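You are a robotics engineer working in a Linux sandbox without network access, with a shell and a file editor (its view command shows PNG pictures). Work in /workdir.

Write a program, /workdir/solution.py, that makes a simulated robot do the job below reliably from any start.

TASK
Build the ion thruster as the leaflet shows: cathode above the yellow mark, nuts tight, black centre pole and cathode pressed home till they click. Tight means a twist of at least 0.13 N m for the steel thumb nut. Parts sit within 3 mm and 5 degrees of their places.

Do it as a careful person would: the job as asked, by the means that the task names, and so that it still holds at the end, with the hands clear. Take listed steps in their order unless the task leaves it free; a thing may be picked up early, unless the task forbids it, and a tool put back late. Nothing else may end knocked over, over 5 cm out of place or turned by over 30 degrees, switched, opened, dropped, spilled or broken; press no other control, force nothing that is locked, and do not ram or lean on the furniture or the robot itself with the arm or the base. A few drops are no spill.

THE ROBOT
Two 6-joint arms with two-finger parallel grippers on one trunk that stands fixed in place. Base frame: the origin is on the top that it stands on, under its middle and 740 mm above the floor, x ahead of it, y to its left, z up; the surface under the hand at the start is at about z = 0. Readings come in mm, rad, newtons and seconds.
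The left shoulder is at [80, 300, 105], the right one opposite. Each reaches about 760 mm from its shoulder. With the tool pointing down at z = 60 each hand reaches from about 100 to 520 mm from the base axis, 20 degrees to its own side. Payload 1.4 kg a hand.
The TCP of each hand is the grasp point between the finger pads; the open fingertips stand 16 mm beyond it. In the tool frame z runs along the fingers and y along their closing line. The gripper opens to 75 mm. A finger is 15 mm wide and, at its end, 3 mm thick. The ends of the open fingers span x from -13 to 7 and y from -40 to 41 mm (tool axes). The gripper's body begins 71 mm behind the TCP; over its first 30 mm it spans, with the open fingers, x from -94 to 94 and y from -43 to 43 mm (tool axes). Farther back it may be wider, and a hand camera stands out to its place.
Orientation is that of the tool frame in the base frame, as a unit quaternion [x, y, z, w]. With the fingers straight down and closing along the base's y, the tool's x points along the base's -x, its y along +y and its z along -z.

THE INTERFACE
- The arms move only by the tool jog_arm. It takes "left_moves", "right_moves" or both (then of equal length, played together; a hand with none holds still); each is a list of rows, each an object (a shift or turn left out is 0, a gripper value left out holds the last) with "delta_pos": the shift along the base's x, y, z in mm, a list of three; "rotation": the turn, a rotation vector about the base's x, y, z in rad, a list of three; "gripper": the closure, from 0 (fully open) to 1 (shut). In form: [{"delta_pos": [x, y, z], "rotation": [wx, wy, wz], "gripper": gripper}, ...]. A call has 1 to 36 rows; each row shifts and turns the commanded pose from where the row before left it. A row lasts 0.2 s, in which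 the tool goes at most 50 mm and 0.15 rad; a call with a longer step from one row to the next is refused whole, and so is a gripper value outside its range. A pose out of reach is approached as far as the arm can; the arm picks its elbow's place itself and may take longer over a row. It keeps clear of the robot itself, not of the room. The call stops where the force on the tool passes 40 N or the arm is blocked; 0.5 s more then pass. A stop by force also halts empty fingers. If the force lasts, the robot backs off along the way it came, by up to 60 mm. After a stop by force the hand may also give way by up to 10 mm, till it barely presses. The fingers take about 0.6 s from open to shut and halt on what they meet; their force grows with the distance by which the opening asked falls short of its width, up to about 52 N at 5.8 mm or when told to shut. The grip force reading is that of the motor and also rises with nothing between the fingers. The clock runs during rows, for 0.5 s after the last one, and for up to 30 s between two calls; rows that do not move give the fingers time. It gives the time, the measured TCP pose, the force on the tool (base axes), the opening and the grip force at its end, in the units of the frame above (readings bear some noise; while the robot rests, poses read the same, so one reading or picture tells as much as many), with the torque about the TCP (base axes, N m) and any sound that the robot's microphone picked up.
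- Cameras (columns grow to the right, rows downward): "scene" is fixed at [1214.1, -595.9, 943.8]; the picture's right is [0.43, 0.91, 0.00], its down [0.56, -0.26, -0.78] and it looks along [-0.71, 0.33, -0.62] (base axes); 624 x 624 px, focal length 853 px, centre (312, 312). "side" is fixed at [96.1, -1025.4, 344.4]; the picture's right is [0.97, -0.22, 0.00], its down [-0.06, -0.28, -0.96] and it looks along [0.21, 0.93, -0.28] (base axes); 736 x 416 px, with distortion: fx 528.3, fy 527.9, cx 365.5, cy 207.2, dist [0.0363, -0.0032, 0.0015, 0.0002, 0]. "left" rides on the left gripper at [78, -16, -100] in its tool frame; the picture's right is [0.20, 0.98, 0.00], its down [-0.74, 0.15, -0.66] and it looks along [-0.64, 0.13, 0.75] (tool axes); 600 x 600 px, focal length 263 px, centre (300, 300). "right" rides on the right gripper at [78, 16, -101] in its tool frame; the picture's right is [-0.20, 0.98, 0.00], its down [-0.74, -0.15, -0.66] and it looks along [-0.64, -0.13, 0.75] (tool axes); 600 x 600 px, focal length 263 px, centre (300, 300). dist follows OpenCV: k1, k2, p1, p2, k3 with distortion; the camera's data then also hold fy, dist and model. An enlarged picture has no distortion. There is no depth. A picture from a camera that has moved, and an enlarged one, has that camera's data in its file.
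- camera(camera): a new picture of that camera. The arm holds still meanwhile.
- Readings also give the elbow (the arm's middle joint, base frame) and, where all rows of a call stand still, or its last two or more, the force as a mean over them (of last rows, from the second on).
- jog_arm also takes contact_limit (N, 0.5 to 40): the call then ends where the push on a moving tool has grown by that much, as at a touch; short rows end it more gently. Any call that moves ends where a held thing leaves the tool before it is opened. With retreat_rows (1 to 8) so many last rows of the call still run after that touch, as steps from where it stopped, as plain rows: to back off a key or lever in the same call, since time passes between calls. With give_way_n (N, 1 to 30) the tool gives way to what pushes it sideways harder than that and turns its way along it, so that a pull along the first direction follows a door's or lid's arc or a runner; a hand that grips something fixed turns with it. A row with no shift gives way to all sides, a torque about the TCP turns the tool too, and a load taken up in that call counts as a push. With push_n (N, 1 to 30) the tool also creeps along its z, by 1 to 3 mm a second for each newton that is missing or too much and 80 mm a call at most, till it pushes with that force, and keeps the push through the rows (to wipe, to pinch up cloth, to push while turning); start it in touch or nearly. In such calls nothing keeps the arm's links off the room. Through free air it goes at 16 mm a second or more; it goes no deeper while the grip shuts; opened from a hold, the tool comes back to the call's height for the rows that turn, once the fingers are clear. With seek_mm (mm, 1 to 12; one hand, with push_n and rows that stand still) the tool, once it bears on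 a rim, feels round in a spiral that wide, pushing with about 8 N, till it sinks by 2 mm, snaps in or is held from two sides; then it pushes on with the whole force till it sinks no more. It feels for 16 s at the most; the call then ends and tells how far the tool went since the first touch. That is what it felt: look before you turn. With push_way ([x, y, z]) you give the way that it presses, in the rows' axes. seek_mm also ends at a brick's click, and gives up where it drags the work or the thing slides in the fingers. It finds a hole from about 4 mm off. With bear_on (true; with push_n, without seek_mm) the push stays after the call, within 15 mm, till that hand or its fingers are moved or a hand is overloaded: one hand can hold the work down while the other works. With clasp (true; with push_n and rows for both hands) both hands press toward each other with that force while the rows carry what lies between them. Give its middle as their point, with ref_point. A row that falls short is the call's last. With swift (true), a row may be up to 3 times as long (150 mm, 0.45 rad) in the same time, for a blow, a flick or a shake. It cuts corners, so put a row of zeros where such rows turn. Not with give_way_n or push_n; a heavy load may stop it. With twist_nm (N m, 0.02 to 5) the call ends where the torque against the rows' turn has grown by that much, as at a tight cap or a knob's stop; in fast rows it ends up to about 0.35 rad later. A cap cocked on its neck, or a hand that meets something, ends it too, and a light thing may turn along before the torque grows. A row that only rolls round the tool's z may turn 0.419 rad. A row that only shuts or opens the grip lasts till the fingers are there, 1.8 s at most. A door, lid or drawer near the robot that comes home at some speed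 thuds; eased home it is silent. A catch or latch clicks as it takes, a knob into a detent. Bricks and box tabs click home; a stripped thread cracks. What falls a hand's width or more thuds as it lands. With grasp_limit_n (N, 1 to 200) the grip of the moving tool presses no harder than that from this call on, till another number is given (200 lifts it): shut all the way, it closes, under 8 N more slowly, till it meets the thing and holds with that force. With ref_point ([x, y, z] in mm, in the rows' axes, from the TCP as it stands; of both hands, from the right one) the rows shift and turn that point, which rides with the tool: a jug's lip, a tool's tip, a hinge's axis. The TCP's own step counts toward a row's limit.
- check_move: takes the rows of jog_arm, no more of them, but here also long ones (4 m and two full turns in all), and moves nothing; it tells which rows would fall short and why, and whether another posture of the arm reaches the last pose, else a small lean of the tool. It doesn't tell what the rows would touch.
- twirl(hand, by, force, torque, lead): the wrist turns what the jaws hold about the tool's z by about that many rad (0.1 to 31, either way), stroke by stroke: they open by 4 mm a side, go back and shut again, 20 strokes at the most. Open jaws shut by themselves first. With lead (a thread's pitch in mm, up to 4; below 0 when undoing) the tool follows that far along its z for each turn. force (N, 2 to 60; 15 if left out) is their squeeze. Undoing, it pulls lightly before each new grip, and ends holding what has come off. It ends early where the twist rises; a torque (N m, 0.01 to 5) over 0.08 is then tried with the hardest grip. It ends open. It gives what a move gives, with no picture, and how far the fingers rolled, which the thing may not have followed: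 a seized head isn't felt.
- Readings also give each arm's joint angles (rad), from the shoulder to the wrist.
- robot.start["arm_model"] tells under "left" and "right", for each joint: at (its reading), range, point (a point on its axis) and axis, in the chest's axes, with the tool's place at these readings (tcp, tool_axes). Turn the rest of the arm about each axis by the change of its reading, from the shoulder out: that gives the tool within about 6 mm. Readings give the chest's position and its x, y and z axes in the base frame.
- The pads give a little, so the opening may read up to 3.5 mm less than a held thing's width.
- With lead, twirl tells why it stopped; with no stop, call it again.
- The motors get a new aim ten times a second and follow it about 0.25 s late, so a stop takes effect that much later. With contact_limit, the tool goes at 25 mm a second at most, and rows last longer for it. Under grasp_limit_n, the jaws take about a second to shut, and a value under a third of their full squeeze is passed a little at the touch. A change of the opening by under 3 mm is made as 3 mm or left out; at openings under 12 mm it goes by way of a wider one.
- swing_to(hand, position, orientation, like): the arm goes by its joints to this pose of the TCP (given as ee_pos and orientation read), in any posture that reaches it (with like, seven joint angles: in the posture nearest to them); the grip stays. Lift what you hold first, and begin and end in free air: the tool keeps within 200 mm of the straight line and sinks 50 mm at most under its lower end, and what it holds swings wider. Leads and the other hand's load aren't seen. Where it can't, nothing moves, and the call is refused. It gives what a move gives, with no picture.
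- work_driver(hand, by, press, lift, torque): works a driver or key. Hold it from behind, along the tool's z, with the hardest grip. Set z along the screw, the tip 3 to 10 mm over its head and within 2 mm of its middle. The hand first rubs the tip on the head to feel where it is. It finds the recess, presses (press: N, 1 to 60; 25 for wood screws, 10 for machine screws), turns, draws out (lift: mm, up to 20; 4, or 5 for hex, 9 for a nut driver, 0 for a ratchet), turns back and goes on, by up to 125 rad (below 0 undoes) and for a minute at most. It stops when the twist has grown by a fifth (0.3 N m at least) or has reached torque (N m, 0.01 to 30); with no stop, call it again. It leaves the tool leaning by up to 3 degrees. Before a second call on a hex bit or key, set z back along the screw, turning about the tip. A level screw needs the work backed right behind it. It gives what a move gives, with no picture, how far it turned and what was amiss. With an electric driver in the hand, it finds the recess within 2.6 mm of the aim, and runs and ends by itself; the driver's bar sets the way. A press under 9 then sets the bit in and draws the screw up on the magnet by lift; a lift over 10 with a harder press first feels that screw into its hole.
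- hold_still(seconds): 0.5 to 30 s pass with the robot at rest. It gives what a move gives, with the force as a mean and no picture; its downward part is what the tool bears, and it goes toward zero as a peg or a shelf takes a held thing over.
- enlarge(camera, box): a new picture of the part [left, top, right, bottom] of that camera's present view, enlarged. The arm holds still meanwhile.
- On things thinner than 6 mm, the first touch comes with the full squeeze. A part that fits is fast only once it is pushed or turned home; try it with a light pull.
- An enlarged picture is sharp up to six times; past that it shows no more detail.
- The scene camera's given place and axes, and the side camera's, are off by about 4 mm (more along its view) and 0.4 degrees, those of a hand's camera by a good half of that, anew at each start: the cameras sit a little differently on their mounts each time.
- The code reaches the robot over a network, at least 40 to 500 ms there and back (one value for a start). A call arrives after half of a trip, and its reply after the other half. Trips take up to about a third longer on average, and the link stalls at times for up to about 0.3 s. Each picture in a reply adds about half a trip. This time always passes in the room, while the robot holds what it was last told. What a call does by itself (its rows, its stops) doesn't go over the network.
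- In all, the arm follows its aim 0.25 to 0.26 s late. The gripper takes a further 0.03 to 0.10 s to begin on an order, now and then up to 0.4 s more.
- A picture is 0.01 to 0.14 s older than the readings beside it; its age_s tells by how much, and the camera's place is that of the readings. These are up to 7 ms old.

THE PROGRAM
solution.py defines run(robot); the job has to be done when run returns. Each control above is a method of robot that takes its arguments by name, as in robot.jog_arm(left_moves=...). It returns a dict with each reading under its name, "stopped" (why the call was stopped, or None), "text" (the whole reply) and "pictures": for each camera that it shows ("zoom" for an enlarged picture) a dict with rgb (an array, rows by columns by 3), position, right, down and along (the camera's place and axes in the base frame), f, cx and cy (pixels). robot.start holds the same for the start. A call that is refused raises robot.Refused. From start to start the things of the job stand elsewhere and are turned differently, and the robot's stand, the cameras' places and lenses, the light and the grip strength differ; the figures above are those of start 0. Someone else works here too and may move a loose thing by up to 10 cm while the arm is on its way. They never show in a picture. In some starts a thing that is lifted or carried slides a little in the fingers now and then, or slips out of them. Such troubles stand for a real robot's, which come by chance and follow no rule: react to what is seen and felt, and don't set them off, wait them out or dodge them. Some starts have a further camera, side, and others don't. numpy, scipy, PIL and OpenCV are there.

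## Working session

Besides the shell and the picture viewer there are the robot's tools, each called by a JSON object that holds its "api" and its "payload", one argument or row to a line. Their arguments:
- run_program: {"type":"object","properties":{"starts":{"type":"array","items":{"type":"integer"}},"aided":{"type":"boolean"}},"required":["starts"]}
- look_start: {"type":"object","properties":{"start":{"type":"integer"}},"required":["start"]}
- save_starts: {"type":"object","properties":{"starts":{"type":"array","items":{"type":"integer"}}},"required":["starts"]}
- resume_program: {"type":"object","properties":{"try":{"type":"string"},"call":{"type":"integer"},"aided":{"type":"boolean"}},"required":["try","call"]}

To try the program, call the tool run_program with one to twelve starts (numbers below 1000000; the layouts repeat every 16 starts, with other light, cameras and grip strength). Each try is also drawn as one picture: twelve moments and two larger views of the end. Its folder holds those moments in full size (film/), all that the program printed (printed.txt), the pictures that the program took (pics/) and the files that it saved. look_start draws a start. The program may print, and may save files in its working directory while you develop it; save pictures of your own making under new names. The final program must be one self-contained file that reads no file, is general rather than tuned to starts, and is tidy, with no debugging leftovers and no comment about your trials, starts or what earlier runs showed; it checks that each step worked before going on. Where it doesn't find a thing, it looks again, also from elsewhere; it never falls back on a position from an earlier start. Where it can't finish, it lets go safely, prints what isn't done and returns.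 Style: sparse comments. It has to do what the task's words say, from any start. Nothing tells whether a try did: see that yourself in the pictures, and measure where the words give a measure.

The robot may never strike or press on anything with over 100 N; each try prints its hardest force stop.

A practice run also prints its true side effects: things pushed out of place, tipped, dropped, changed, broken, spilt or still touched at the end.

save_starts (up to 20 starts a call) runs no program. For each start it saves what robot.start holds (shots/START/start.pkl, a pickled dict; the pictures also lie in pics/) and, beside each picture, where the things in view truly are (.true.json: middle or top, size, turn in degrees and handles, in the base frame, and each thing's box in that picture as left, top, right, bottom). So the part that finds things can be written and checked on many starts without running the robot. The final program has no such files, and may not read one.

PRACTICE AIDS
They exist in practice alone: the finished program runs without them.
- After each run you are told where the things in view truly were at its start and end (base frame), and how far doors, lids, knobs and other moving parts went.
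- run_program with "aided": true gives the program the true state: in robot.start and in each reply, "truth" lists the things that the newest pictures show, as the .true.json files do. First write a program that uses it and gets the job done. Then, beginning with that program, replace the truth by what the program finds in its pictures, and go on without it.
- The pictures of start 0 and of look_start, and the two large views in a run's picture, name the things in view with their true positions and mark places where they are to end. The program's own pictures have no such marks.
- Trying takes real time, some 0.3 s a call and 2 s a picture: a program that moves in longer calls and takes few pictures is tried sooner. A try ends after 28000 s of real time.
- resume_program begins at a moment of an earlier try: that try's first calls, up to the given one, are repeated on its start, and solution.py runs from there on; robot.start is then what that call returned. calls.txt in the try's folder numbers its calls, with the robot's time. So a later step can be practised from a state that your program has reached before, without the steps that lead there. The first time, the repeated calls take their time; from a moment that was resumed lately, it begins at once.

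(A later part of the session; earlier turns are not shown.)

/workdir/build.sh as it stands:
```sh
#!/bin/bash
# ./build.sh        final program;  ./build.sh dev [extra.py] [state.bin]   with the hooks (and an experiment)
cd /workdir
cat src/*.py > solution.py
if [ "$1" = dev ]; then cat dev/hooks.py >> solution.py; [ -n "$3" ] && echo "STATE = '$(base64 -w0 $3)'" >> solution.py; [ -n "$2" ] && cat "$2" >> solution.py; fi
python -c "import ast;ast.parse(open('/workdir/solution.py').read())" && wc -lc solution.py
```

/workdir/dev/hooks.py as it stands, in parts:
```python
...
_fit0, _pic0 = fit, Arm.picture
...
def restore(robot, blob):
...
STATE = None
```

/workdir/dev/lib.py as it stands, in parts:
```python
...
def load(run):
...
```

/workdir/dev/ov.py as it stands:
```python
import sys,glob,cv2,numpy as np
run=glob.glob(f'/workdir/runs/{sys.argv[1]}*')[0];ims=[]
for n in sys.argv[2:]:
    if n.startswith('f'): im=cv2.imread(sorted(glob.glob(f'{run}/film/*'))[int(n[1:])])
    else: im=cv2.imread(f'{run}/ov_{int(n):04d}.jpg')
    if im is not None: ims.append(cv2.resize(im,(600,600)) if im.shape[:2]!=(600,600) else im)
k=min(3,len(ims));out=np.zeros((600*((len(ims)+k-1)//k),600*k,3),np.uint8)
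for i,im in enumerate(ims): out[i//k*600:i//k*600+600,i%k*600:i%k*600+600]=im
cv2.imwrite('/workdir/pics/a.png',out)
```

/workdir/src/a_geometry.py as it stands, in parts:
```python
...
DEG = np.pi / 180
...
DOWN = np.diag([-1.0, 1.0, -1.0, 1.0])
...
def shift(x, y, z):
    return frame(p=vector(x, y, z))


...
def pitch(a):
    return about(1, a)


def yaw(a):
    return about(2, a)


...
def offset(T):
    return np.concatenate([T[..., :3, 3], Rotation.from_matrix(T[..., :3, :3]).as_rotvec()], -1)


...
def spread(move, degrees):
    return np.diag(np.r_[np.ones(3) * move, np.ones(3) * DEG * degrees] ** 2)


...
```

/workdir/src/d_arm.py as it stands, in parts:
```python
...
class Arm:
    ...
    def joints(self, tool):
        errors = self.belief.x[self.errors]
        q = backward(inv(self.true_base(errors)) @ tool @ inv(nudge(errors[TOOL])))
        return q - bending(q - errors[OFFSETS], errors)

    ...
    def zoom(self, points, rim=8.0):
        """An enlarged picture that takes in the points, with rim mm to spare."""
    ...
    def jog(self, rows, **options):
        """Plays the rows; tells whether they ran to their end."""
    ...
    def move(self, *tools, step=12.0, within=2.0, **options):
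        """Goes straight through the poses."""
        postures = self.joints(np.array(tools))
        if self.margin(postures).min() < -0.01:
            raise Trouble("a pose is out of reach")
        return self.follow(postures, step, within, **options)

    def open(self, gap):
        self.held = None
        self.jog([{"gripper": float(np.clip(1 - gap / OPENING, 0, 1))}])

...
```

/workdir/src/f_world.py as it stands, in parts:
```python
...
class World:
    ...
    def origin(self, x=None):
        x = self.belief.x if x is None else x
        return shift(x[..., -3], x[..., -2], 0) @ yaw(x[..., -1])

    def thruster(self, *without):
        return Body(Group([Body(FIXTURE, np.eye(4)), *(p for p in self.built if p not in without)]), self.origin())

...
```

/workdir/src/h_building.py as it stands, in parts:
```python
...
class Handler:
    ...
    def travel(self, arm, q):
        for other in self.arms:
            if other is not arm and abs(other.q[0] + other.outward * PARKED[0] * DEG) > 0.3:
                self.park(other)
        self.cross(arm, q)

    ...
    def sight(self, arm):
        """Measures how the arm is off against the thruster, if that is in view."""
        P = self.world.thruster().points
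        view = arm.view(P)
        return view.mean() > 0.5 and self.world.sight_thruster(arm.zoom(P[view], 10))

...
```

```bash
cd /workdir; cat > dev/exp4.py <<'E'
def run(robot):
    b = restore(robot, STATE); w = b.world; arm = b.arms[0]
    tool = w.origin() @ shift(0, 0, 130) @ yaw(90 * DEG) @ pitch(-8 * DEG) @ DOWN
    b.travel(arm, arm.joints(tool)); b.sight(arm); arm.move(tool); b.sight(arm)
    rng = np.random.default_rng(0); out = []
    def look(d):
        pic = arm.zoom(w.thruster().points, 5)
        f = _fit0(pic, w.thruster(), spread(2, .5), [], 1)
        true = w.origin() @ inv(f.pose) @ pic.tool
        out.append((d, arm.read.copy(), true))
    look([0, 0, 0])
    steps = [[0, 0, 0]] * 2 + [[.4, 0, 0]] * 5 + [[-.4, 0, 0]] * 5 + [[0, .4, 0]] * 5 + [[0, -.4, 0]] * 5 + [[0, 0, -3]] * 4 + [[0, 0, 3]] * 4 + [[0, 0, -3]] * 2
    for d in steps:
        arm.jog([{'delta_pos': d}]); look(d)
    for d in [[0, 0, -3], [.5, 0, 0], [0, .5, 0], [0, 0, -3], [0, 0, 3], [0, 0, 3]]:
        arm.jog([{'delta_pos': d}, {}, {}, {}, {}, {}]); look(d)
    _pk.dump(out, open('jit.pkl', 'wb'))
E
./build.sh dev dev/exp4.py runs/012_start0/state_62_survey.bin
```

```text
   1644 1270513 solution.py
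```

{"api": "resume_program", "payload": {
  "try": "012_start0",
  "call": 62
}}

```text
start 0: the program ran to its end; ended at 156 s after 81 calls; force stops 0; side effects: none; picture: runs/013_start0/film.png
truly, at the start (base frame, mm): small coil middle [337.0, 168.0, 23.0], turned -63.0 degrees; ceramic channel middle [196.0, -317.0, 28.0], turned -86.0 degrees; anode ring middle [332.0, -302.0, 13.0], turned -86.0 degrees; large coil middle [303.0, 235.0, 26.0], turned -63.0 degrees; large coil middle [371.0, 101.0, 26.0], turned -63.0 degrees; large coil middle [386.0, 237.0, 26.0], turned -63.0 degrees; large coil middle [422.0, 166.0, 26.0], turned -63.0 degrees; pole plate middle [322.0, -426.0, 16.0], turned -86.0 degrees; steel thumb nut middle [232.0, 203.0, 12.0], turned -63.0 degrees; steel thumb nut middle [256.0, 156.0, 12.0], turned -63.0 degrees; steel thumb nut middle [279.0, 110.0, 12.0], turned -63.0 degrees; steel thumb nut middle [302.0, 63.0, 12.0], turned -63.0 degrees; centre pole middle [198.0, -399.0, 12.0], turned -86.0 degrees; hollow cathode middle [299.0, -542.0, 8.0], turned -25.0 degrees; black kit tray middle [337.0, 168.0, 6.0], turned -63.0 degrees; blue kit tray middle [269.0, -384.0, 6.0], turned -86.0 degrees
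truly, at the end (base frame, mm): small coil middle [337.0, 168.0, 23.0], turned -63.0 degrees; ceramic channel middle [196.0, -317.0, 28.0], turned -86.0 degrees; anode ring middle [332.0, -302.0, 13.0], turned -86.0 degrees; large coil middle [303.0, 235.0, 26.0], turned -63.0 degrees; large coil middle [371.0, 101.0, 26.0], turned -63.0 degrees; large coil middle [386.0, 237.0, 26.0], turned -63.0 degrees; large coil middle [422.0, 166.0, 26.0], turned -63.0 degrees; pole plate middle [322.0, -426.0, 16.0], turned -86.0 degrees; steel thumb nut middle [232.0, 203.0, 12.0], turned -63.0 degrees; steel thumb nut middle [256.0, 156.0, 12.0], turned -63.0 degrees; steel thumb nut middle [279.0, 110.0, 12.0], turned -63.0 degrees; steel thumb nut middle [302.0, 63.0, 12.0], turned -63.0 degrees; centre pole middle [198.0, -399.0, 12.0], turned -86.0 degrees; hollow cathode middle [299.0, -542.0, 8.0], turned -25.0 degrees; black kit tray middle [337.0, 168.0, 6.0], turned -63.0 degrees; blue kit tray middle [269.0, -384.0, 6.0], turned -86.0 degrees
```

```bash
cd /workdir/dev; python - <<'E'
from lib import *
O=pickle.load(open('../runs/013_start0/jit.pkl','rb'));c=np.zeros(3)
for d,r,t in O:
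    c=c+d;a=r[:3,3]-O[0][1][:3,3]-c;b=t[:3,3]-O[0][2][:3,3]-c
    print(np.array(d),'read-cmd',a,'true-cmd',b,'true-read',b-a,'rot read',offset(r@inv(O[0][1]))[3:]/DEG,'true',offset(t@inv(O[0][2]))[3:]/DEG)
E
```

```text
[0 0 0] read-cmd [0. 0. 0.] true-cmd [0. 0. 0.] true-read [0. 0. 0.] rot read [ 0. -0.  0.] true [-0.  0. -0.]
[0 0 0] read-cmd [ 0.2 -0.3  0.1] true-cmd [ 0.01  0.01 -0.04] true-read [-0.19  0.31 -0.14] rot read [-0.11  0.   -0.01] true [-0.01  0.01 -0.  ]
[0 0 0] read-cmd [ 0.2 -0.3  0.1] true-cmd [ 0.01 -0.01 -0.03] true-read [-0.19  0.29 -0.13] rot read [-0.11  0.   -0.01] true [-0.    0.01  0.  ]
[0.4 0.  0. ] read-cmd [-0.2 -0.3  0.1] true-cmd [-0.37 -0.01 -0.03] true-read [-0.17  0.29 -0.13] rot read [-0.11  0.   -0.01] true [-0.    0.02 -0.  ]
[0.4 0.  0. ] read-cmd [-0.6 -0.3  0.1] true-cmd [-0.79 -0.   -0.04] true-read [-0.19  0.3  -0.14] rot read [-0.11  0.   -0.01] true [-0.  0.  0.]
[0.4 0.  0. ] read-cmd [-1.  -0.3  0.1] true-cmd [-1.18 -0.02 -0.04] true-read [-0.18  0.28 -0.14] rot read [-0.11  0.   -0.01] true [0.01 0.01 0.  ]
[0.4 0.  0. ] read-cmd [-1.4 -0.3  0.1] true-cmd [-1.58  0.01 -0.03] true-read [-0.18  0.31 -0.13] rot read [-0.11  0.   -0.01] true [-0.01  0.01  0.  ]
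[0.4 0.  0. ] read-cmd [-1.2 -0.5  0.2] true-cmd [-1.61  0.22  0.04] true-read [-0.41  0.72 -0.16] rot read [-0.1   0.   -0.12] true [ 0.01 -0.    0.01]
[-0.4  0.   0. ] read-cmd [-0.8 -0.5  0.2] true-cmd [-1.22  0.22  0.04] true-read [-0.42  0.72 -0.16] rot read [-0.1   0.   -0.12] true [ 0.01 -0.01  0.  ]
[-0.4  0.   0. ] read-cmd [-0.4 -0.5  0.2] true-cmd [-0.83  0.23  0.06] true-read [-0.43  0.73 -0.14] rot read [-0.1   0.   -0.12] true [ 0.01 -0.01  0.  ]
[-0.4  0.   0. ] read-cmd [ 0.  -0.5  0.2] true-cmd [-0.43  0.22  0.04] true-read [-0.43  0.72 -0.16] rot read [-0.1   0.   -0.12] true [ 0.01 -0.01 -0.  ]
[-0.4  0.   0. ] read-cmd [-0.8 -0.5 -0.7] true-cmd [-0.84 -0.31 -1.34] true-read [-0.04  0.19 -0.64] rot read [-0.12  0.13 -0.01] true [-0.11  0.18 -0.  ]
[-0.4  0.   0. ] read-cmd [-0.4 -0.5 -0.9] true-cmd [-0.4  -0.3  -1.32] true-read [-0.    0.2  -0.42] rot read [-0.12  0.13 -0.01] true [-0.12  0.19 -0.  ]
[0.  0.4 0. ] read-cmd [-0.2 -0.1  0.1] true-cmd [ 0.17 -0.3  -0.27] true-read [ 0.37 -0.2  -0.37] rot read [-0.12 -0.    0.1 ] true [-0.01  0.03 -0.01]
[0.  0.4 0. ] read-cmd [-0.2 -0.5  0.1] true-cmd [ 0.17 -0.71 -0.26] true-read [ 0.37 -0.21 -0.36] rot read [-0.12 -0.    0.1 ] true [-0.01  0.03 -0.01]
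[0.  0.4 0. ] read-cmd [-0.7  0.1 -0.1] true-cmd [-0.25 -0.29 -0.43] true-read [ 0.45 -0.39 -0.33] rot read [ 0. -0.  0.] true [ 0.02  0.02 -0.02]
[0.  0.4 0. ] read-cmd [-0.7 -0.5  0. ] true-cmd [-0.23 -0.69 -0.46] true-read [ 0.47 -0.19 -0.46] rot read [-0.11  0.   -0.01] true [ 0.    0.02 -0.02]
[0.  0.4 0. ] read-cmd [-0.8 -0.4 -0.6] true-cmd [-0.06 -0.86 -1.26] true-read [ 0.74 -0.46 -0.66] rot read [-0.13  0.12  0.11] true [-0.02  0.11 -0.03]
[ 0.  -0.4  0. ] read-cmd [-0.8  0.4 -0.7] true-cmd [-0.07 -0.47 -1.25] true-read [ 0.73 -0.87 -0.55] rot read [-0.13  0.12  0.11] true [-0.02  0.1  -0.03]
[ 0.  -0.4  0. ] read-cmd [-0.8  0.8 -0.7] true-cmd [-0.08 -0.08 -1.26] true-read [ 0.72 -0.88 -0.56] rot read [-0.13  0.12  0.11] true [-0.01  0.1  -0.03]
[ 0.  -0.4  0. ] read-cmd [-0.7 -0.1 -0.5] true-cmd [-0.42  0.13 -0.82] true-read [ 0.28  0.23 -0.32] rot read [-0.12  0.13 -0.01] true [-0.03  0.08 -0.03]
[ 0.  -0.4  0. ] read-cmd [-0.5 -0.6 -0.9] true-cmd [-0.9   0.18 -1.19] true-read [-0.4   0.78 -0.29] rot read [-0.11  0.13 -0.12] true [-0.06  0.16 -0.03]
[ 0.  -0.4  0. ] read-cmd [-0.6 -0.1 -0.8] true-cmd [-0.9   0.62 -1.15] true-read [-0.3   0.72 -0.35] rot read [-0.11  0.13 -0.12] true [-0.08  0.15 -0.03]
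[ 0  0 -3] read-cmd [-0.6 -1.  -0.4] true-cmd [-0.72  0.04 -0.32] true-read [-0.12  1.04  0.08] rot read [-0.22  0.13 -0.13] true [-0.09  0.15 -0.01]
[ 0  0 -3] read-cmd [-1.4 -1.1 -0.6] true-cmd [-1.65 -0.59 -1.05] true-read [-0.25  0.51 -0.45] rot read [-0.22  0.36 -0.13] true [-0.24  0.41 -0.01]
[ 0  0 -3] read-cmd [-1.1 -0.8 -1. ] true-cmd [-1.29 -0.34 -1.3 ] true-read [-0.19  0.46 -0.3 ] rot read [-0.22  0.24 -0.13] true [-0.17  0.31 -0.01]
[ 0  0 -3] read-cmd [-0.8 -0.6 -0.2] true-cmd [-0.97 -0.16 -0.63] true-read [-0.17  0.44 -0.43] rot read [-0.1   0.24 -0.12] true [-0.17  0.31 -0.01]
[0 0 3] read-cmd [-0.  -0.5 -0.3] true-cmd [-0.37  0.04 -0.62] true-read [-0.37  0.54 -0.32] rot read [-0.11  0.13 -0.12] true [-0.09  0.17 -0.03]
[0 0 3] read-cmd [ 0.2 -0.3 -0.3] true-cmd [-0.2   0.15 -0.54] true-read [-0.4   0.45 -0.24] rot read [-0.11  0.01 -0.12] true [-0.04  0.08 -0.02]
[0 0 3] read-cmd [-0.  -0.1  0. ] true-cmd [-0.01  0.27 -0.23] true-read [-0.01  0.37 -0.23] rot read [-0.11  0.01 -0.12] true [-0.03  0.07 -0.03]
[0 0 3] read-cmd [-0.7  0.1 -0.2] true-cmd [-0.48  0.01 -0.29] true-read [ 0.22 -0.09 -0.09] rot read [-0.12  0.13 -0.01] true [-0.08  0.15 -0.02]
[ 0  0 -3] read-cmd [-0.8  0.1  0.6] true-cmd [-0.63 -0.09  0.37] true-read [ 0.17 -0.19 -0.23] rot read [-0.12  0.13 -0.01] true [-0.12  0.21 -0.03]
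[ 0  0 -3] read-cmd [-0.7 -0.4  0.6] true-cmd [-0.76 -0.23  0.28] true-read [-0.06  0.17 -0.32] rot read [-0.22  0.24 -0.13] true [-0.17  0.32 -0.03]
[ 0  0 -3] read-cmd [-0.8 -0.2  0.1] true-cmd [-0.75 -0.17 -0.44] true-read [ 0.05  0.03 -0.54] rot read [-0.23  0.24 -0.02] true [-0.18  0.3  -0.03]
[0.5 0.  0. ] read-cmd [-0.4 -0.1 -0. ] true-cmd [-0.6   0.23 -0.2 ] true-read [-0.2   0.33 -0.2 ] rot read [-0.11  0.13 -0.12] true [-0.14  0.24 -0.03]
[0.  0.5 0. ] read-cmd [-0.4 -0.6 -0. ] true-cmd [-0.61 -0.27 -0.19] true-read [-0.21  0.33 -0.19] rot read [-0.11  0.13 -0.12] true [-0.14  0.23 -0.03]
[ 0  0 -3] read-cmd [-0.7 -0.3  0.8] true-cmd [-0.67 -0.3   0.34] true-read [ 0.03 -0.   -0.46] rot read [-0.12  0.13 -0.01] true [-0.16  0.26 -0.03]
[0 0 3] read-cmd [-1.  -0.3 -1. ] true-cmd [-0.71 -0.34 -1.35] true-read [ 0.29 -0.04 -0.35] rot read [-0.12  0.13 -0.01] true [-0.17  0.28 -0.04]
[0 0 3] read-cmd [-0.7 -0.5 -0.7] true-cmd [-0.69 -0.35 -0.94] true-read [ 0.01  0.15 -0.24] rot read [-0.12  0.13 -0.01] true [-0.08  0.16 -0.02]
```

```bash
cd /workdir; python dev/ov.py 012_start0 68 70 76 77 96 f11
```

```text
(no output)
```

View /workdir/pics/a.png

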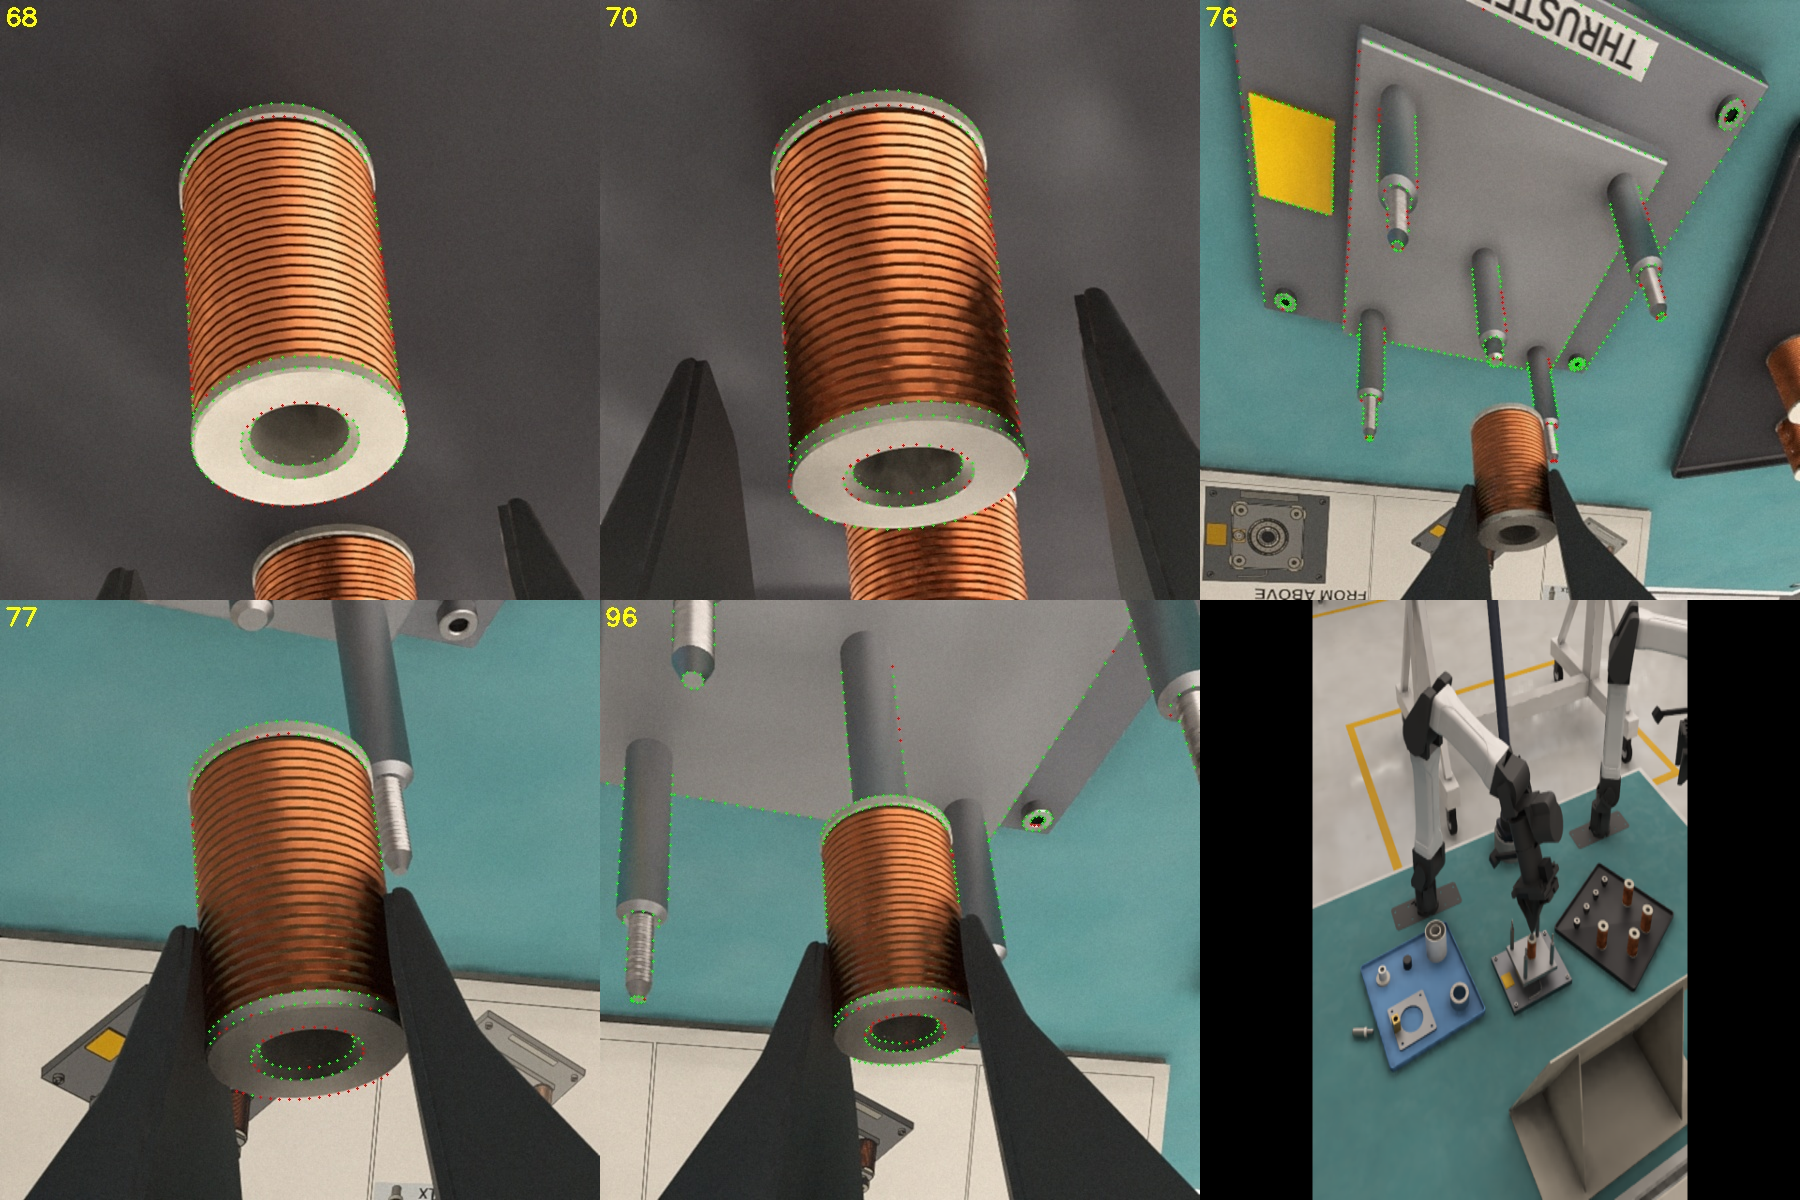

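```bash
cd /workdir && ls && wc -l src/*.py && cat build.sh && cat src/a_geometry.py src/b_shapes.py
```

```text
build.sh
dev
pics
runs
shots
solution.py
src
start0
  252 src/a_geometry.py
  111 src/b_shapes.py
  179 src/c_vision.py
  203 src/d_arm.py
  183 src/e_finding.py
  183 src/f_world.py
  156 src/g_planning.py
  241 src/h_building.py
 1508 total
#!/bin/bash
# ./build.sh        final program;  ./build.sh dev [extra.py] [state.bin]   with the hooks (and an experiment)
cd /workdir
cat src/*.py > solution.py
if [ "$1" = dev ]; then cat dev/hooks.py >> solution.py; [ -n "$3" ] && echo "STATE = '$(base64 -w0 $3)'" >> solution.py; [ -n "$2" ] && cat "$2" >> solution.py; fi
python -c "import ast;ast.parse(open('/workdir/solution.py').read())" && wc -lc solution.py
"""Builds the ion thruster. Lengths are in mm, angles in rad, poses are 4x4 matrices."""
from functools import cache, cached_property
from itertools import product

import cv2
import numpy as np
from numpy.linalg import inv, norm
from scipy.spatial import ConvexHull
from scipy.spatial.transform import Rotation

DEG = np.pi / 180
UP = np.array([0.0, 0.0, 1.0])
DOWN = np.diag([-1.0, 1.0, -1.0, 1.0])
CORNERS = ((1, 1), (-1, 1), (-1, -1), (1, -1))


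class Trouble(Exception):
    """A step did not work."""


class Lost(Trouble):
    def __init__(self, part):
        super().__init__(f"the {part.kind.name} slipped out of the fingers")
        self.part = part


# ---------------------------------------------------------------- geometry

def frame(R=np.eye(3), p=(0, 0, 0)):
    T = np.zeros(np.broadcast_shapes(np.shape(R)[:-2], np.shape(p)[:-1]) + (4, 4))
    T[..., :3, :3], T[..., :3, 3], T[..., 3, 3] = R, p, 1
    return T


def vector(*parts):
    return np.stack(np.broadcast_arrays(*parts), -1).astype(float)


def shift(x, y, z):
    return frame(p=vector(x, y, z))


def about(axis, a):
    T, i, j = frame(p=vector(0, 0, 0 * a)), (axis + 1) % 3, (axis + 2) % 3
    T[..., i, i] = T[..., j, j] = np.cos(a)
    T[..., j, i], T[..., i, j] = np.sin(a), -np.sin(a)
    return T


def roll(a):
    return about(0, a)


def pitch(a):
    return about(1, a)


def yaw(a):
    return about(2, a)


def nudge(e):
    return frame(Rotation.from_rotvec(e[..., 3:]).as_matrix(), e[..., :3])


def offset(T):
    return np.concatenate([T[..., :3, 3], Rotation.from_matrix(T[..., :3, :3]).as_rotvec()], -1)


def apply(T, P):
    return np.asarray(P) @ T[:3, :3].T + T[:3, 3]


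def unit(v):
    return v / (norm(v, axis=-1, keepdims=True) + 1e-12)


def heading(v):
    return np.arctan2(v[..., 1], v[..., 0])


def angle(a, b):
    return np.arctan2(norm(np.cross(a, b), axis=-1), (a * b).sum(-1))


def spread(move, degrees):
    return np.diag(np.r_[np.ones(3) * move, np.ones(3) * DEG * degrees] ** 2)


def carried(cov, T):
    """A covariance of small moves, in the axes of the frame T."""
    back = T[:3, :3].T
    A = np.block([[back, back @ np.cross(T[:3, 3], np.eye(3))], [np.zeros((3, 3)), back]])
    return A @ cov @ A.T


class Cylinder:
    def __init__(self, r, z0, z1, x=0.0, y=0.0):
        self.r, self.z0, self.z1, self.xy = r, z0, z1, np.array([x, y])

    def distance(self, P):
        out = norm(P[:, :2] - self.xy, axis=1) - self.r
        off = np.maximum(self.z0 - P[:, 2], P[:, 2] - self.z1)
        return np.where((out > 0) & (off > 0), np.hypot(out, off), np.maximum(out, off))

    def crosses(self, P, D, grow):
        o = P[:, :2] - self.xy
        a, b = (D[:, :2] ** 2).sum(1) + 1e-9, (o * D[:, :2]).sum(1)
        w = np.sqrt(np.maximum(b * b - a * ((o * o).sum(1) - (self.r + grow) ** 2), 0))
        t = (np.array([[self.z0 - grow], [self.z1 + grow]]) - P[:, 2]) / (D[:, 2] + 1e-9)
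        return np.maximum((-b - w) / a, t.min(0)).clip(0) < np.minimum((w - b) / a, t.max(0)).clip(None, 1)

    def points(self, step):
        rings = np.linspace(self.z0, self.z1, 2 + int((self.z1 - self.z0) / step))
        return np.vstack([circle(self.r, z, *self.xy, step=step)[0] for z in rings])


class Hull:
    def __init__(self, corners):
        self.corners = np.array(corners, float)
        self.hull = ConvexHull(self.corners)
        planes = np.unique(self.hull.equations.round(6), axis=0)
        self.n, self.d = planes[:, :3], planes[:, 3]

    def distance(self, P):
        return (P @ self.n.T + self.d).max(1)

    def crosses(self, P, D, grow):
        rate = D @ self.n.T + 1e-9
        t = (grow - P @ self.n.T - self.d) / rate
        return np.where(rate < 0, t, 0).max(1).clip(0) < np.where(rate > 0, t, 1).min(1).clip(None, 1)

    def points(self, step):
        found = [self.corners]
        for a, b, c in self.corners[self.hull.simplices]:
            n = 1 + int(1.5 * max(norm(b - a), norm(c - a), norm(c - b)) / step)
            u, v = np.nonzero(np.add.outer(np.arange(n + 1), np.arange(n + 1)) <= n)
            found.append(a + np.outer(u / n, b - a) + np.outer(v / n, c - a))
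        P = np.vstack(found)
        return P[np.unique(np.floor(P / step), axis=0, return_index=True)[1]]


def box(x0, x1, y0, y1, z0, z1):
    return Hull([(x, y, z) for x in (x0, x1) for y in (y0, y1) for z in (z0, z1)])


def circle(r, z, x=0.0, y=0.0, step=2.0):
    n = max(10, int(2 * np.pi * r / step))
    a = (np.arange(n) + 0.5) * 2 * np.pi / n
    c, s = np.cos(a), np.sin(a)
    return np.c_[x + r * c, y + r * s, z + 0 * a], np.c_[-s, c, 0 * a]


def line(a, b, step=2.0):
    a, b = np.array(a, float), np.array(b, float)
    n = max(2, int(norm(b - a) / step))
    return a + np.outer((np.arange(n) + 1) / (n + 1), b - a), np.tile(unit(b - a), (n, 1))


def rectangle(x0, x1, y0, y1, z, step=2.0):
    c = [(x0, y0, z), (x1, y0, z), (x1, y1, z), (x0, y1, z)]
    return joined([line(c[i - 1], c[i], step) for i in range(4)])


def joined(edges):
    return np.vstack([e[0] for e in edges]), np.vstack([e[1] for e in edges])


class Shape:
    """Solids hide and collide; edges, rims and the outlines of flanks are sought in pictures.

    A rim (r, z, out, up) is a circle that shows only where its face, with that normal, does.
    """

    def __init__(self, solids, edges=(), rims=(), flanks=(), step=2.0, grid=4.0):
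        self.solids, self.edges, self.rims, self.flanks, self.step = solids, list(edges), rims, flanks, step
        self.bound(np.vstack([s.points(grid) for s in solids]))

    @cached_property
    def corners(self):
        return self.points[ConvexHull(self.points).vertices]

    def bound(self, points):
        self.points, self.lo, self.hi = points, points.min(0), points.max(0)
        self.middle, self.radius = (self.lo + self.hi) / 2, norm(self.hi - self.lo) / 2

    def outline(self, eye):
        edges = list(self.edges)
        for r, z, out, up in self.rims:
            P, D = circle(r, z, step=self.step)
            shows = (unit(eye - P) * unit(np.c_[P[:, :2] * out / r, np.full(len(P), up)])).sum(1) > 0.12
            edges.append((P[shows], D[shows]))
        for c in self.flanks:
            view = eye[:2] - c.xy
            half = np.arccos(min(1.0, c.r / (norm(view) + 1e-9)))
            for a in heading(view) + np.array([half, -half]) if half else ():
                xy = c.xy + c.r * np.array([np.cos(a), np.sin(a)])
                edges.append(line([*xy, c.z0], [*xy, c.z1], self.step))
        return joined(edges)

    def hides(self, P, eye, grow):
        return np.any([s.crosses(P, eye - P, grow) for s in self.solids], axis=0)

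    def distance(self, P):
        return np.min([s.distance(P) for s in self.solids], axis=0)


class Group(Shape):
    def __init__(self, bodies):
        self.bodies = bodies
        self.bound(np.vstack([b.points for b in bodies]))

    def outline(self, eye):
        return joined([b.outline(eye) for b in self.bodies])

    def hides(self, P, eye, grow):
        return np.any([b.hides(P, eye, grow) for b in self.bodies], axis=0)

    def distance(self, P):
        return np.min([b.shape.distance(apply(inv(b.pose), P)) for b in self.bodies], axis=0)


class Body:
    def __init__(self, shape, pose):
        self.shape, self.pose = shape, pose

    @property
    def middle(self):
        return apply(self.pose, self.shape.middle)

    @property
    def points(self):
        return apply(self.pose, self.shape.points)

    def outline(self, eye):
        P, D = self.shape.outline(apply(inv(self.pose), eye))
        return apply(self.pose, P), D @ self.pose[:3, :3].T

    def hides(self, P, eye, grow):
        way, middle = unit(P - eye), self.middle - eye
        hidden = middle @ middle - (way @ middle).clip(0) ** 2 < (self.shape.radius + 2) ** 2
        if hidden.any():
            back = inv(self.pose)
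            hidden[hidden] = self.shape.hides(apply(back, P[hidden]), apply(back, eye), grow)
        return hidden

    def clearance(self, P, limit=15.0):
        Q = apply(inv(self.pose), P)
        Q = Q[np.all((Q > self.shape.lo - limit) & (Q < self.shape.hi + limit), axis=1)]
        return min(limit, self.shape.distance(Q).min()) if len(Q) else limit


# ---------------------------------------------------------------- the things and the hand

POSTS = [(38.0 * i, 38.0 * j) for i, j in CORNERS]
DECK, POST_TOP, PLATE_TOP, STUD_TOP, BORE_X, TRAY_FLOOR = 36.0, 80.0, 84.0, 98.0, 39.5, 4.0


def fixture_shape():
    """The yellow mark lies toward +x."""
    posts = POSTS + [(0, 0)]
    pins = [Cylinder(2.5, 82, 94, *p) for p in POSTS] + [Cylinder(3, 81, 87)]
    base = Hull([(x * i, y * j, z) for x, y, z in ((84.5, 69.5, 0), (84.5, 69.5, 7.7), (83, 68, 10)) for i, j in CORNERS])
    solids = [base, box(-49.3, 49.3, -49.3, 49.3, 28, 35.4), Cylinder(3, 80, 87), *(Cylinder(2.5, 80, 96, *p) for p in POSTS),
              *(Cylinder(5, 30, 78.5, *p) for p in posts)]
    edges = [rectangle(-84.5, 84.5, -69.5, 69.5, 7.7, 4), rectangle(-49.3, 49.3, -49.3, 49.3, 35.4, 3),
             rectangle(56.1, 82, -16, 16, 10, 2), rectangle(-39, 39, -67, -57, 10, 4), circle(2, 88.1),
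             *(circle(r, 12.2, 75 * i, 60 * j) for r in (4.3, 2.1) for i, j in CORNERS),
             *(circle(1.2, STUD_TOP, *p) for p in POSTS), *(circle(3.5, POST_TOP, *p) for p in posts)]
    return Shape(solids, edges, flanks=pins + [Cylinder(5, 38, 77, *p) for p in posts], step=3)


def round_shape(r, height, rims, flank=None, step=1.5):
    flank = flank or Cylinder(r, 2, height - 2)
    return Shape([Cylinder(flank.r, 0, height - 1.5)], rims=rims, flanks=[flank], step=step)


def coil_shape(r, h):
    rims = [(r, h, 0, 1), (r, h - 1.5, 1, 0), (6.3, h, 0, 1), (5.35, h - 1, -1, 1), (r, 0, 1, 0), (r - 0.3, 1.7, 1, 0)]
    return round_shape(r, h, rims, Cylinder(r - 0.3, 3, h - 3), 1.2)


def bevel(r, z, size, out):
    return [(r, z - size, out, 1), (r - out * size, z, 0, 1)]


def plate_shape():
    """The brass block lies toward +x."""
    sides = [line((*a, z), (*b, z), 3) for z in (0, 4) for s in (48, -48) for a, b in (((s, -44), (s, 44)), ((-44, s), (44, s)))]
    block = [rectangle(31, 47.9, -9.9, 9.9, 23.9, 1), circle(5.3, 24, BORE_X, step=1),
             *(line((x, y, 6), (x, y, 22)) for x in (31, 47.9) for y in (-9.9, 9.9))]
    holes = [circle(28.5, 4, step=3), *(circle(2.9, 4, *p, step=1) for p in POSTS)]
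    return Shape([box(-48, 48, -48, 48, 0, 4), box(31, 47.9, -9.9, 9.9, 0, 23.9)], sides + block + holes)


def cathode_shape():
    """The thin end is at z = 0."""
    rims = [(3.6, 0, 0, -1), (5.05, 1.4, 1, 0), (8, 16, 1, 0), (8, 22, 1, 0), (7.05, 49.5, 1, 0), (4.55, 52, 0, 1)]
    flanks = [Cylinder(5.05, 2, 15), Cylinder(8, 16.3, 21.7), Cylinder(7.05, 23, 49)]
    return Shape([Cylinder(5, 1.4, 16), Cylinder(8, 16, 22), Cylinder(7, 22, 49.4), Cylinder(3.5, 0, 52)],
                 rims=rims, flanks=flanks, step=0.8)


def tray_shape():
    walls = [box(-125, 125, s * 118, s * 125, 0, 12) for s in (1, -1)] + [box(s * 118, s * 125, -125, 125, 0, 12) for s in (1, -1)]
    return Shape([box(-125, 125, -125, 125, 0, TRAY_FLOOR), *walls], grid=20)


class Kind:
    """circles are the radii that show on its top; it is gripped across width, at the height grip."""

    def __init__(self, name, count, shape, height, circles, width, grip):
        self.name, self.count, self.shape, self.height = name, count, shape, height
        self.circles, self.width, self.grip = circles, width, grip


FIXTURE, TRAY = fixture_shape(), tray_shape()
SMALL_COIL = Kind("small coil", 1, coil_shape(11.5, 38), 38, (11.5, 5.5), 23, 27)
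LARGE_COIL = Kind("large coil", 4, coil_shape(14, 44), 44, (14, 5.5), 28, 31)
CHANNEL = Kind("ceramic channel", 1, round_shape(28, 48, [*bevel(28, 48, 0.8, 1), *bevel(24.9, 48, 0.8, -1), *bevel(15, 48, 0.8, 1),
                                                          *bevel(11.9, 48, 0.8, -1), (28, 0.5, 1, 0)], step=2.5),
               48, (28, 25, 15, 12), 56, 40)
RING = Kind("anode ring", 1, round_shape(24.5, 18, [*bevel(24.5, 18, 1, 1), *bevel(15.6, 18, 1, -1), (24.5, 0.9, 1, 0)], step=2),
            18, (24, 16), 49, 13)
POLE = Kind("centre pole", 1, round_shape(11.5, 16, [*bevel(11.5, 16, 1.2, 1), (11.5, 0.3, 1, 0)], step=0.8), 16, (11,), 23, 11.5)
PLATE = Kind("pole plate", 1, plate_shape(), 4, (28.5,), 17, 12)
NUT = Kind("thumb nut", 4, round_shape(9, 16, [(8.4, 16, 0, 1), *bevel(2.8, 16, 0.45, -1), (8.9, 6.4, 1, 0)], Cylinder(8.9, 7, 14), 0.7),
           16, (8.4, 3), 18, 11)
CATHODE = Kind("cathode", 1, cathode_shape(), 52, (), 14, 39)
HOLDER = Kind("cathode holder", 1, Shape([Cylinder(18.3, 0, 4.5), Cylinder(10, 0, 23)], flanks=[Cylinder(10, 6, 23)], step=1.5,
                                         rims=[(18.3, 4.9, 0, 1), (18.3, 0, 1, 0), (10, 24, 0, 1), (5.55, 24, 0, 1), (10, 4.9, 1, 0)]),
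              24, (10, 5.5), 20, 12)
KINDS = (PLATE, CHANNEL, RING, LARGE_COIL, SMALL_COIL, HOLDER, CATHODE, NUT, POLE)

OPENING, TIP, PAD = 75.1, 16.0, 12.0
FINGER_PROFILE = ((TIP, -5, 3), (-11, -30, 7.5), (-36, -66, 18.5), (-56, -96, 36))  # z, back x, thickness


def finger_shape(side):
    corners = [[(x, side * y, z) for x in (6.3, back) for y in (0, thick)] for z, back, thick in FINGER_PROFILE]
    return Shape([Hull(a + b) for a, b in zip(corners, corners[1:])] + [box(-92, 7, 0, side * 38, -72, -56)])


FINGERS = {side: finger_shape(side) for side in (1, -1)}
PALM = Shape([box(-94, 7, -50, 50, -84, -60), box(-76, -12, -32, 32, -200, -80)], grid=7)
CAMERA = Shape([box(-12, 70, -12, 12, -112, -88), box(62, 104, -36, 36, -122, -80)], grid=7)


def gripper(tool, gap):
    return [Body(FINGERS[s], tool @ shift(0, s * gap / 2, 0)) for s in (1, -1)] + [Body(PALM, tool)]


def finger_outline(gap, eye):
    """The sharp edges of the fingers that a hand camera at eye has against the background."""
    edges = []
    for s in (1, -1):
        ends = [((5.59, 3.18, 14), (5.77, 6.11, -3)), ((6.13, 8.77, -15), (6.25, 17.06, -35)), ((5.5, 0.5, TIP), (5.5, 2.5, TIP))]
        if s * eye[1] < gap / 2 - 3:
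            ends += [((-8.99, -0.11, 12), (-29.5, 0.71, -11)), ((3.5, 0.1, TIP), (-3.5, 0.1, TIP))]
        edges += [line(*((x, s * (gap / 2 + w), z) for x, w, z in pair), 0.7) for pair in ends]
    return Shape([Cylinder(1, -90, -89)], edges)
```

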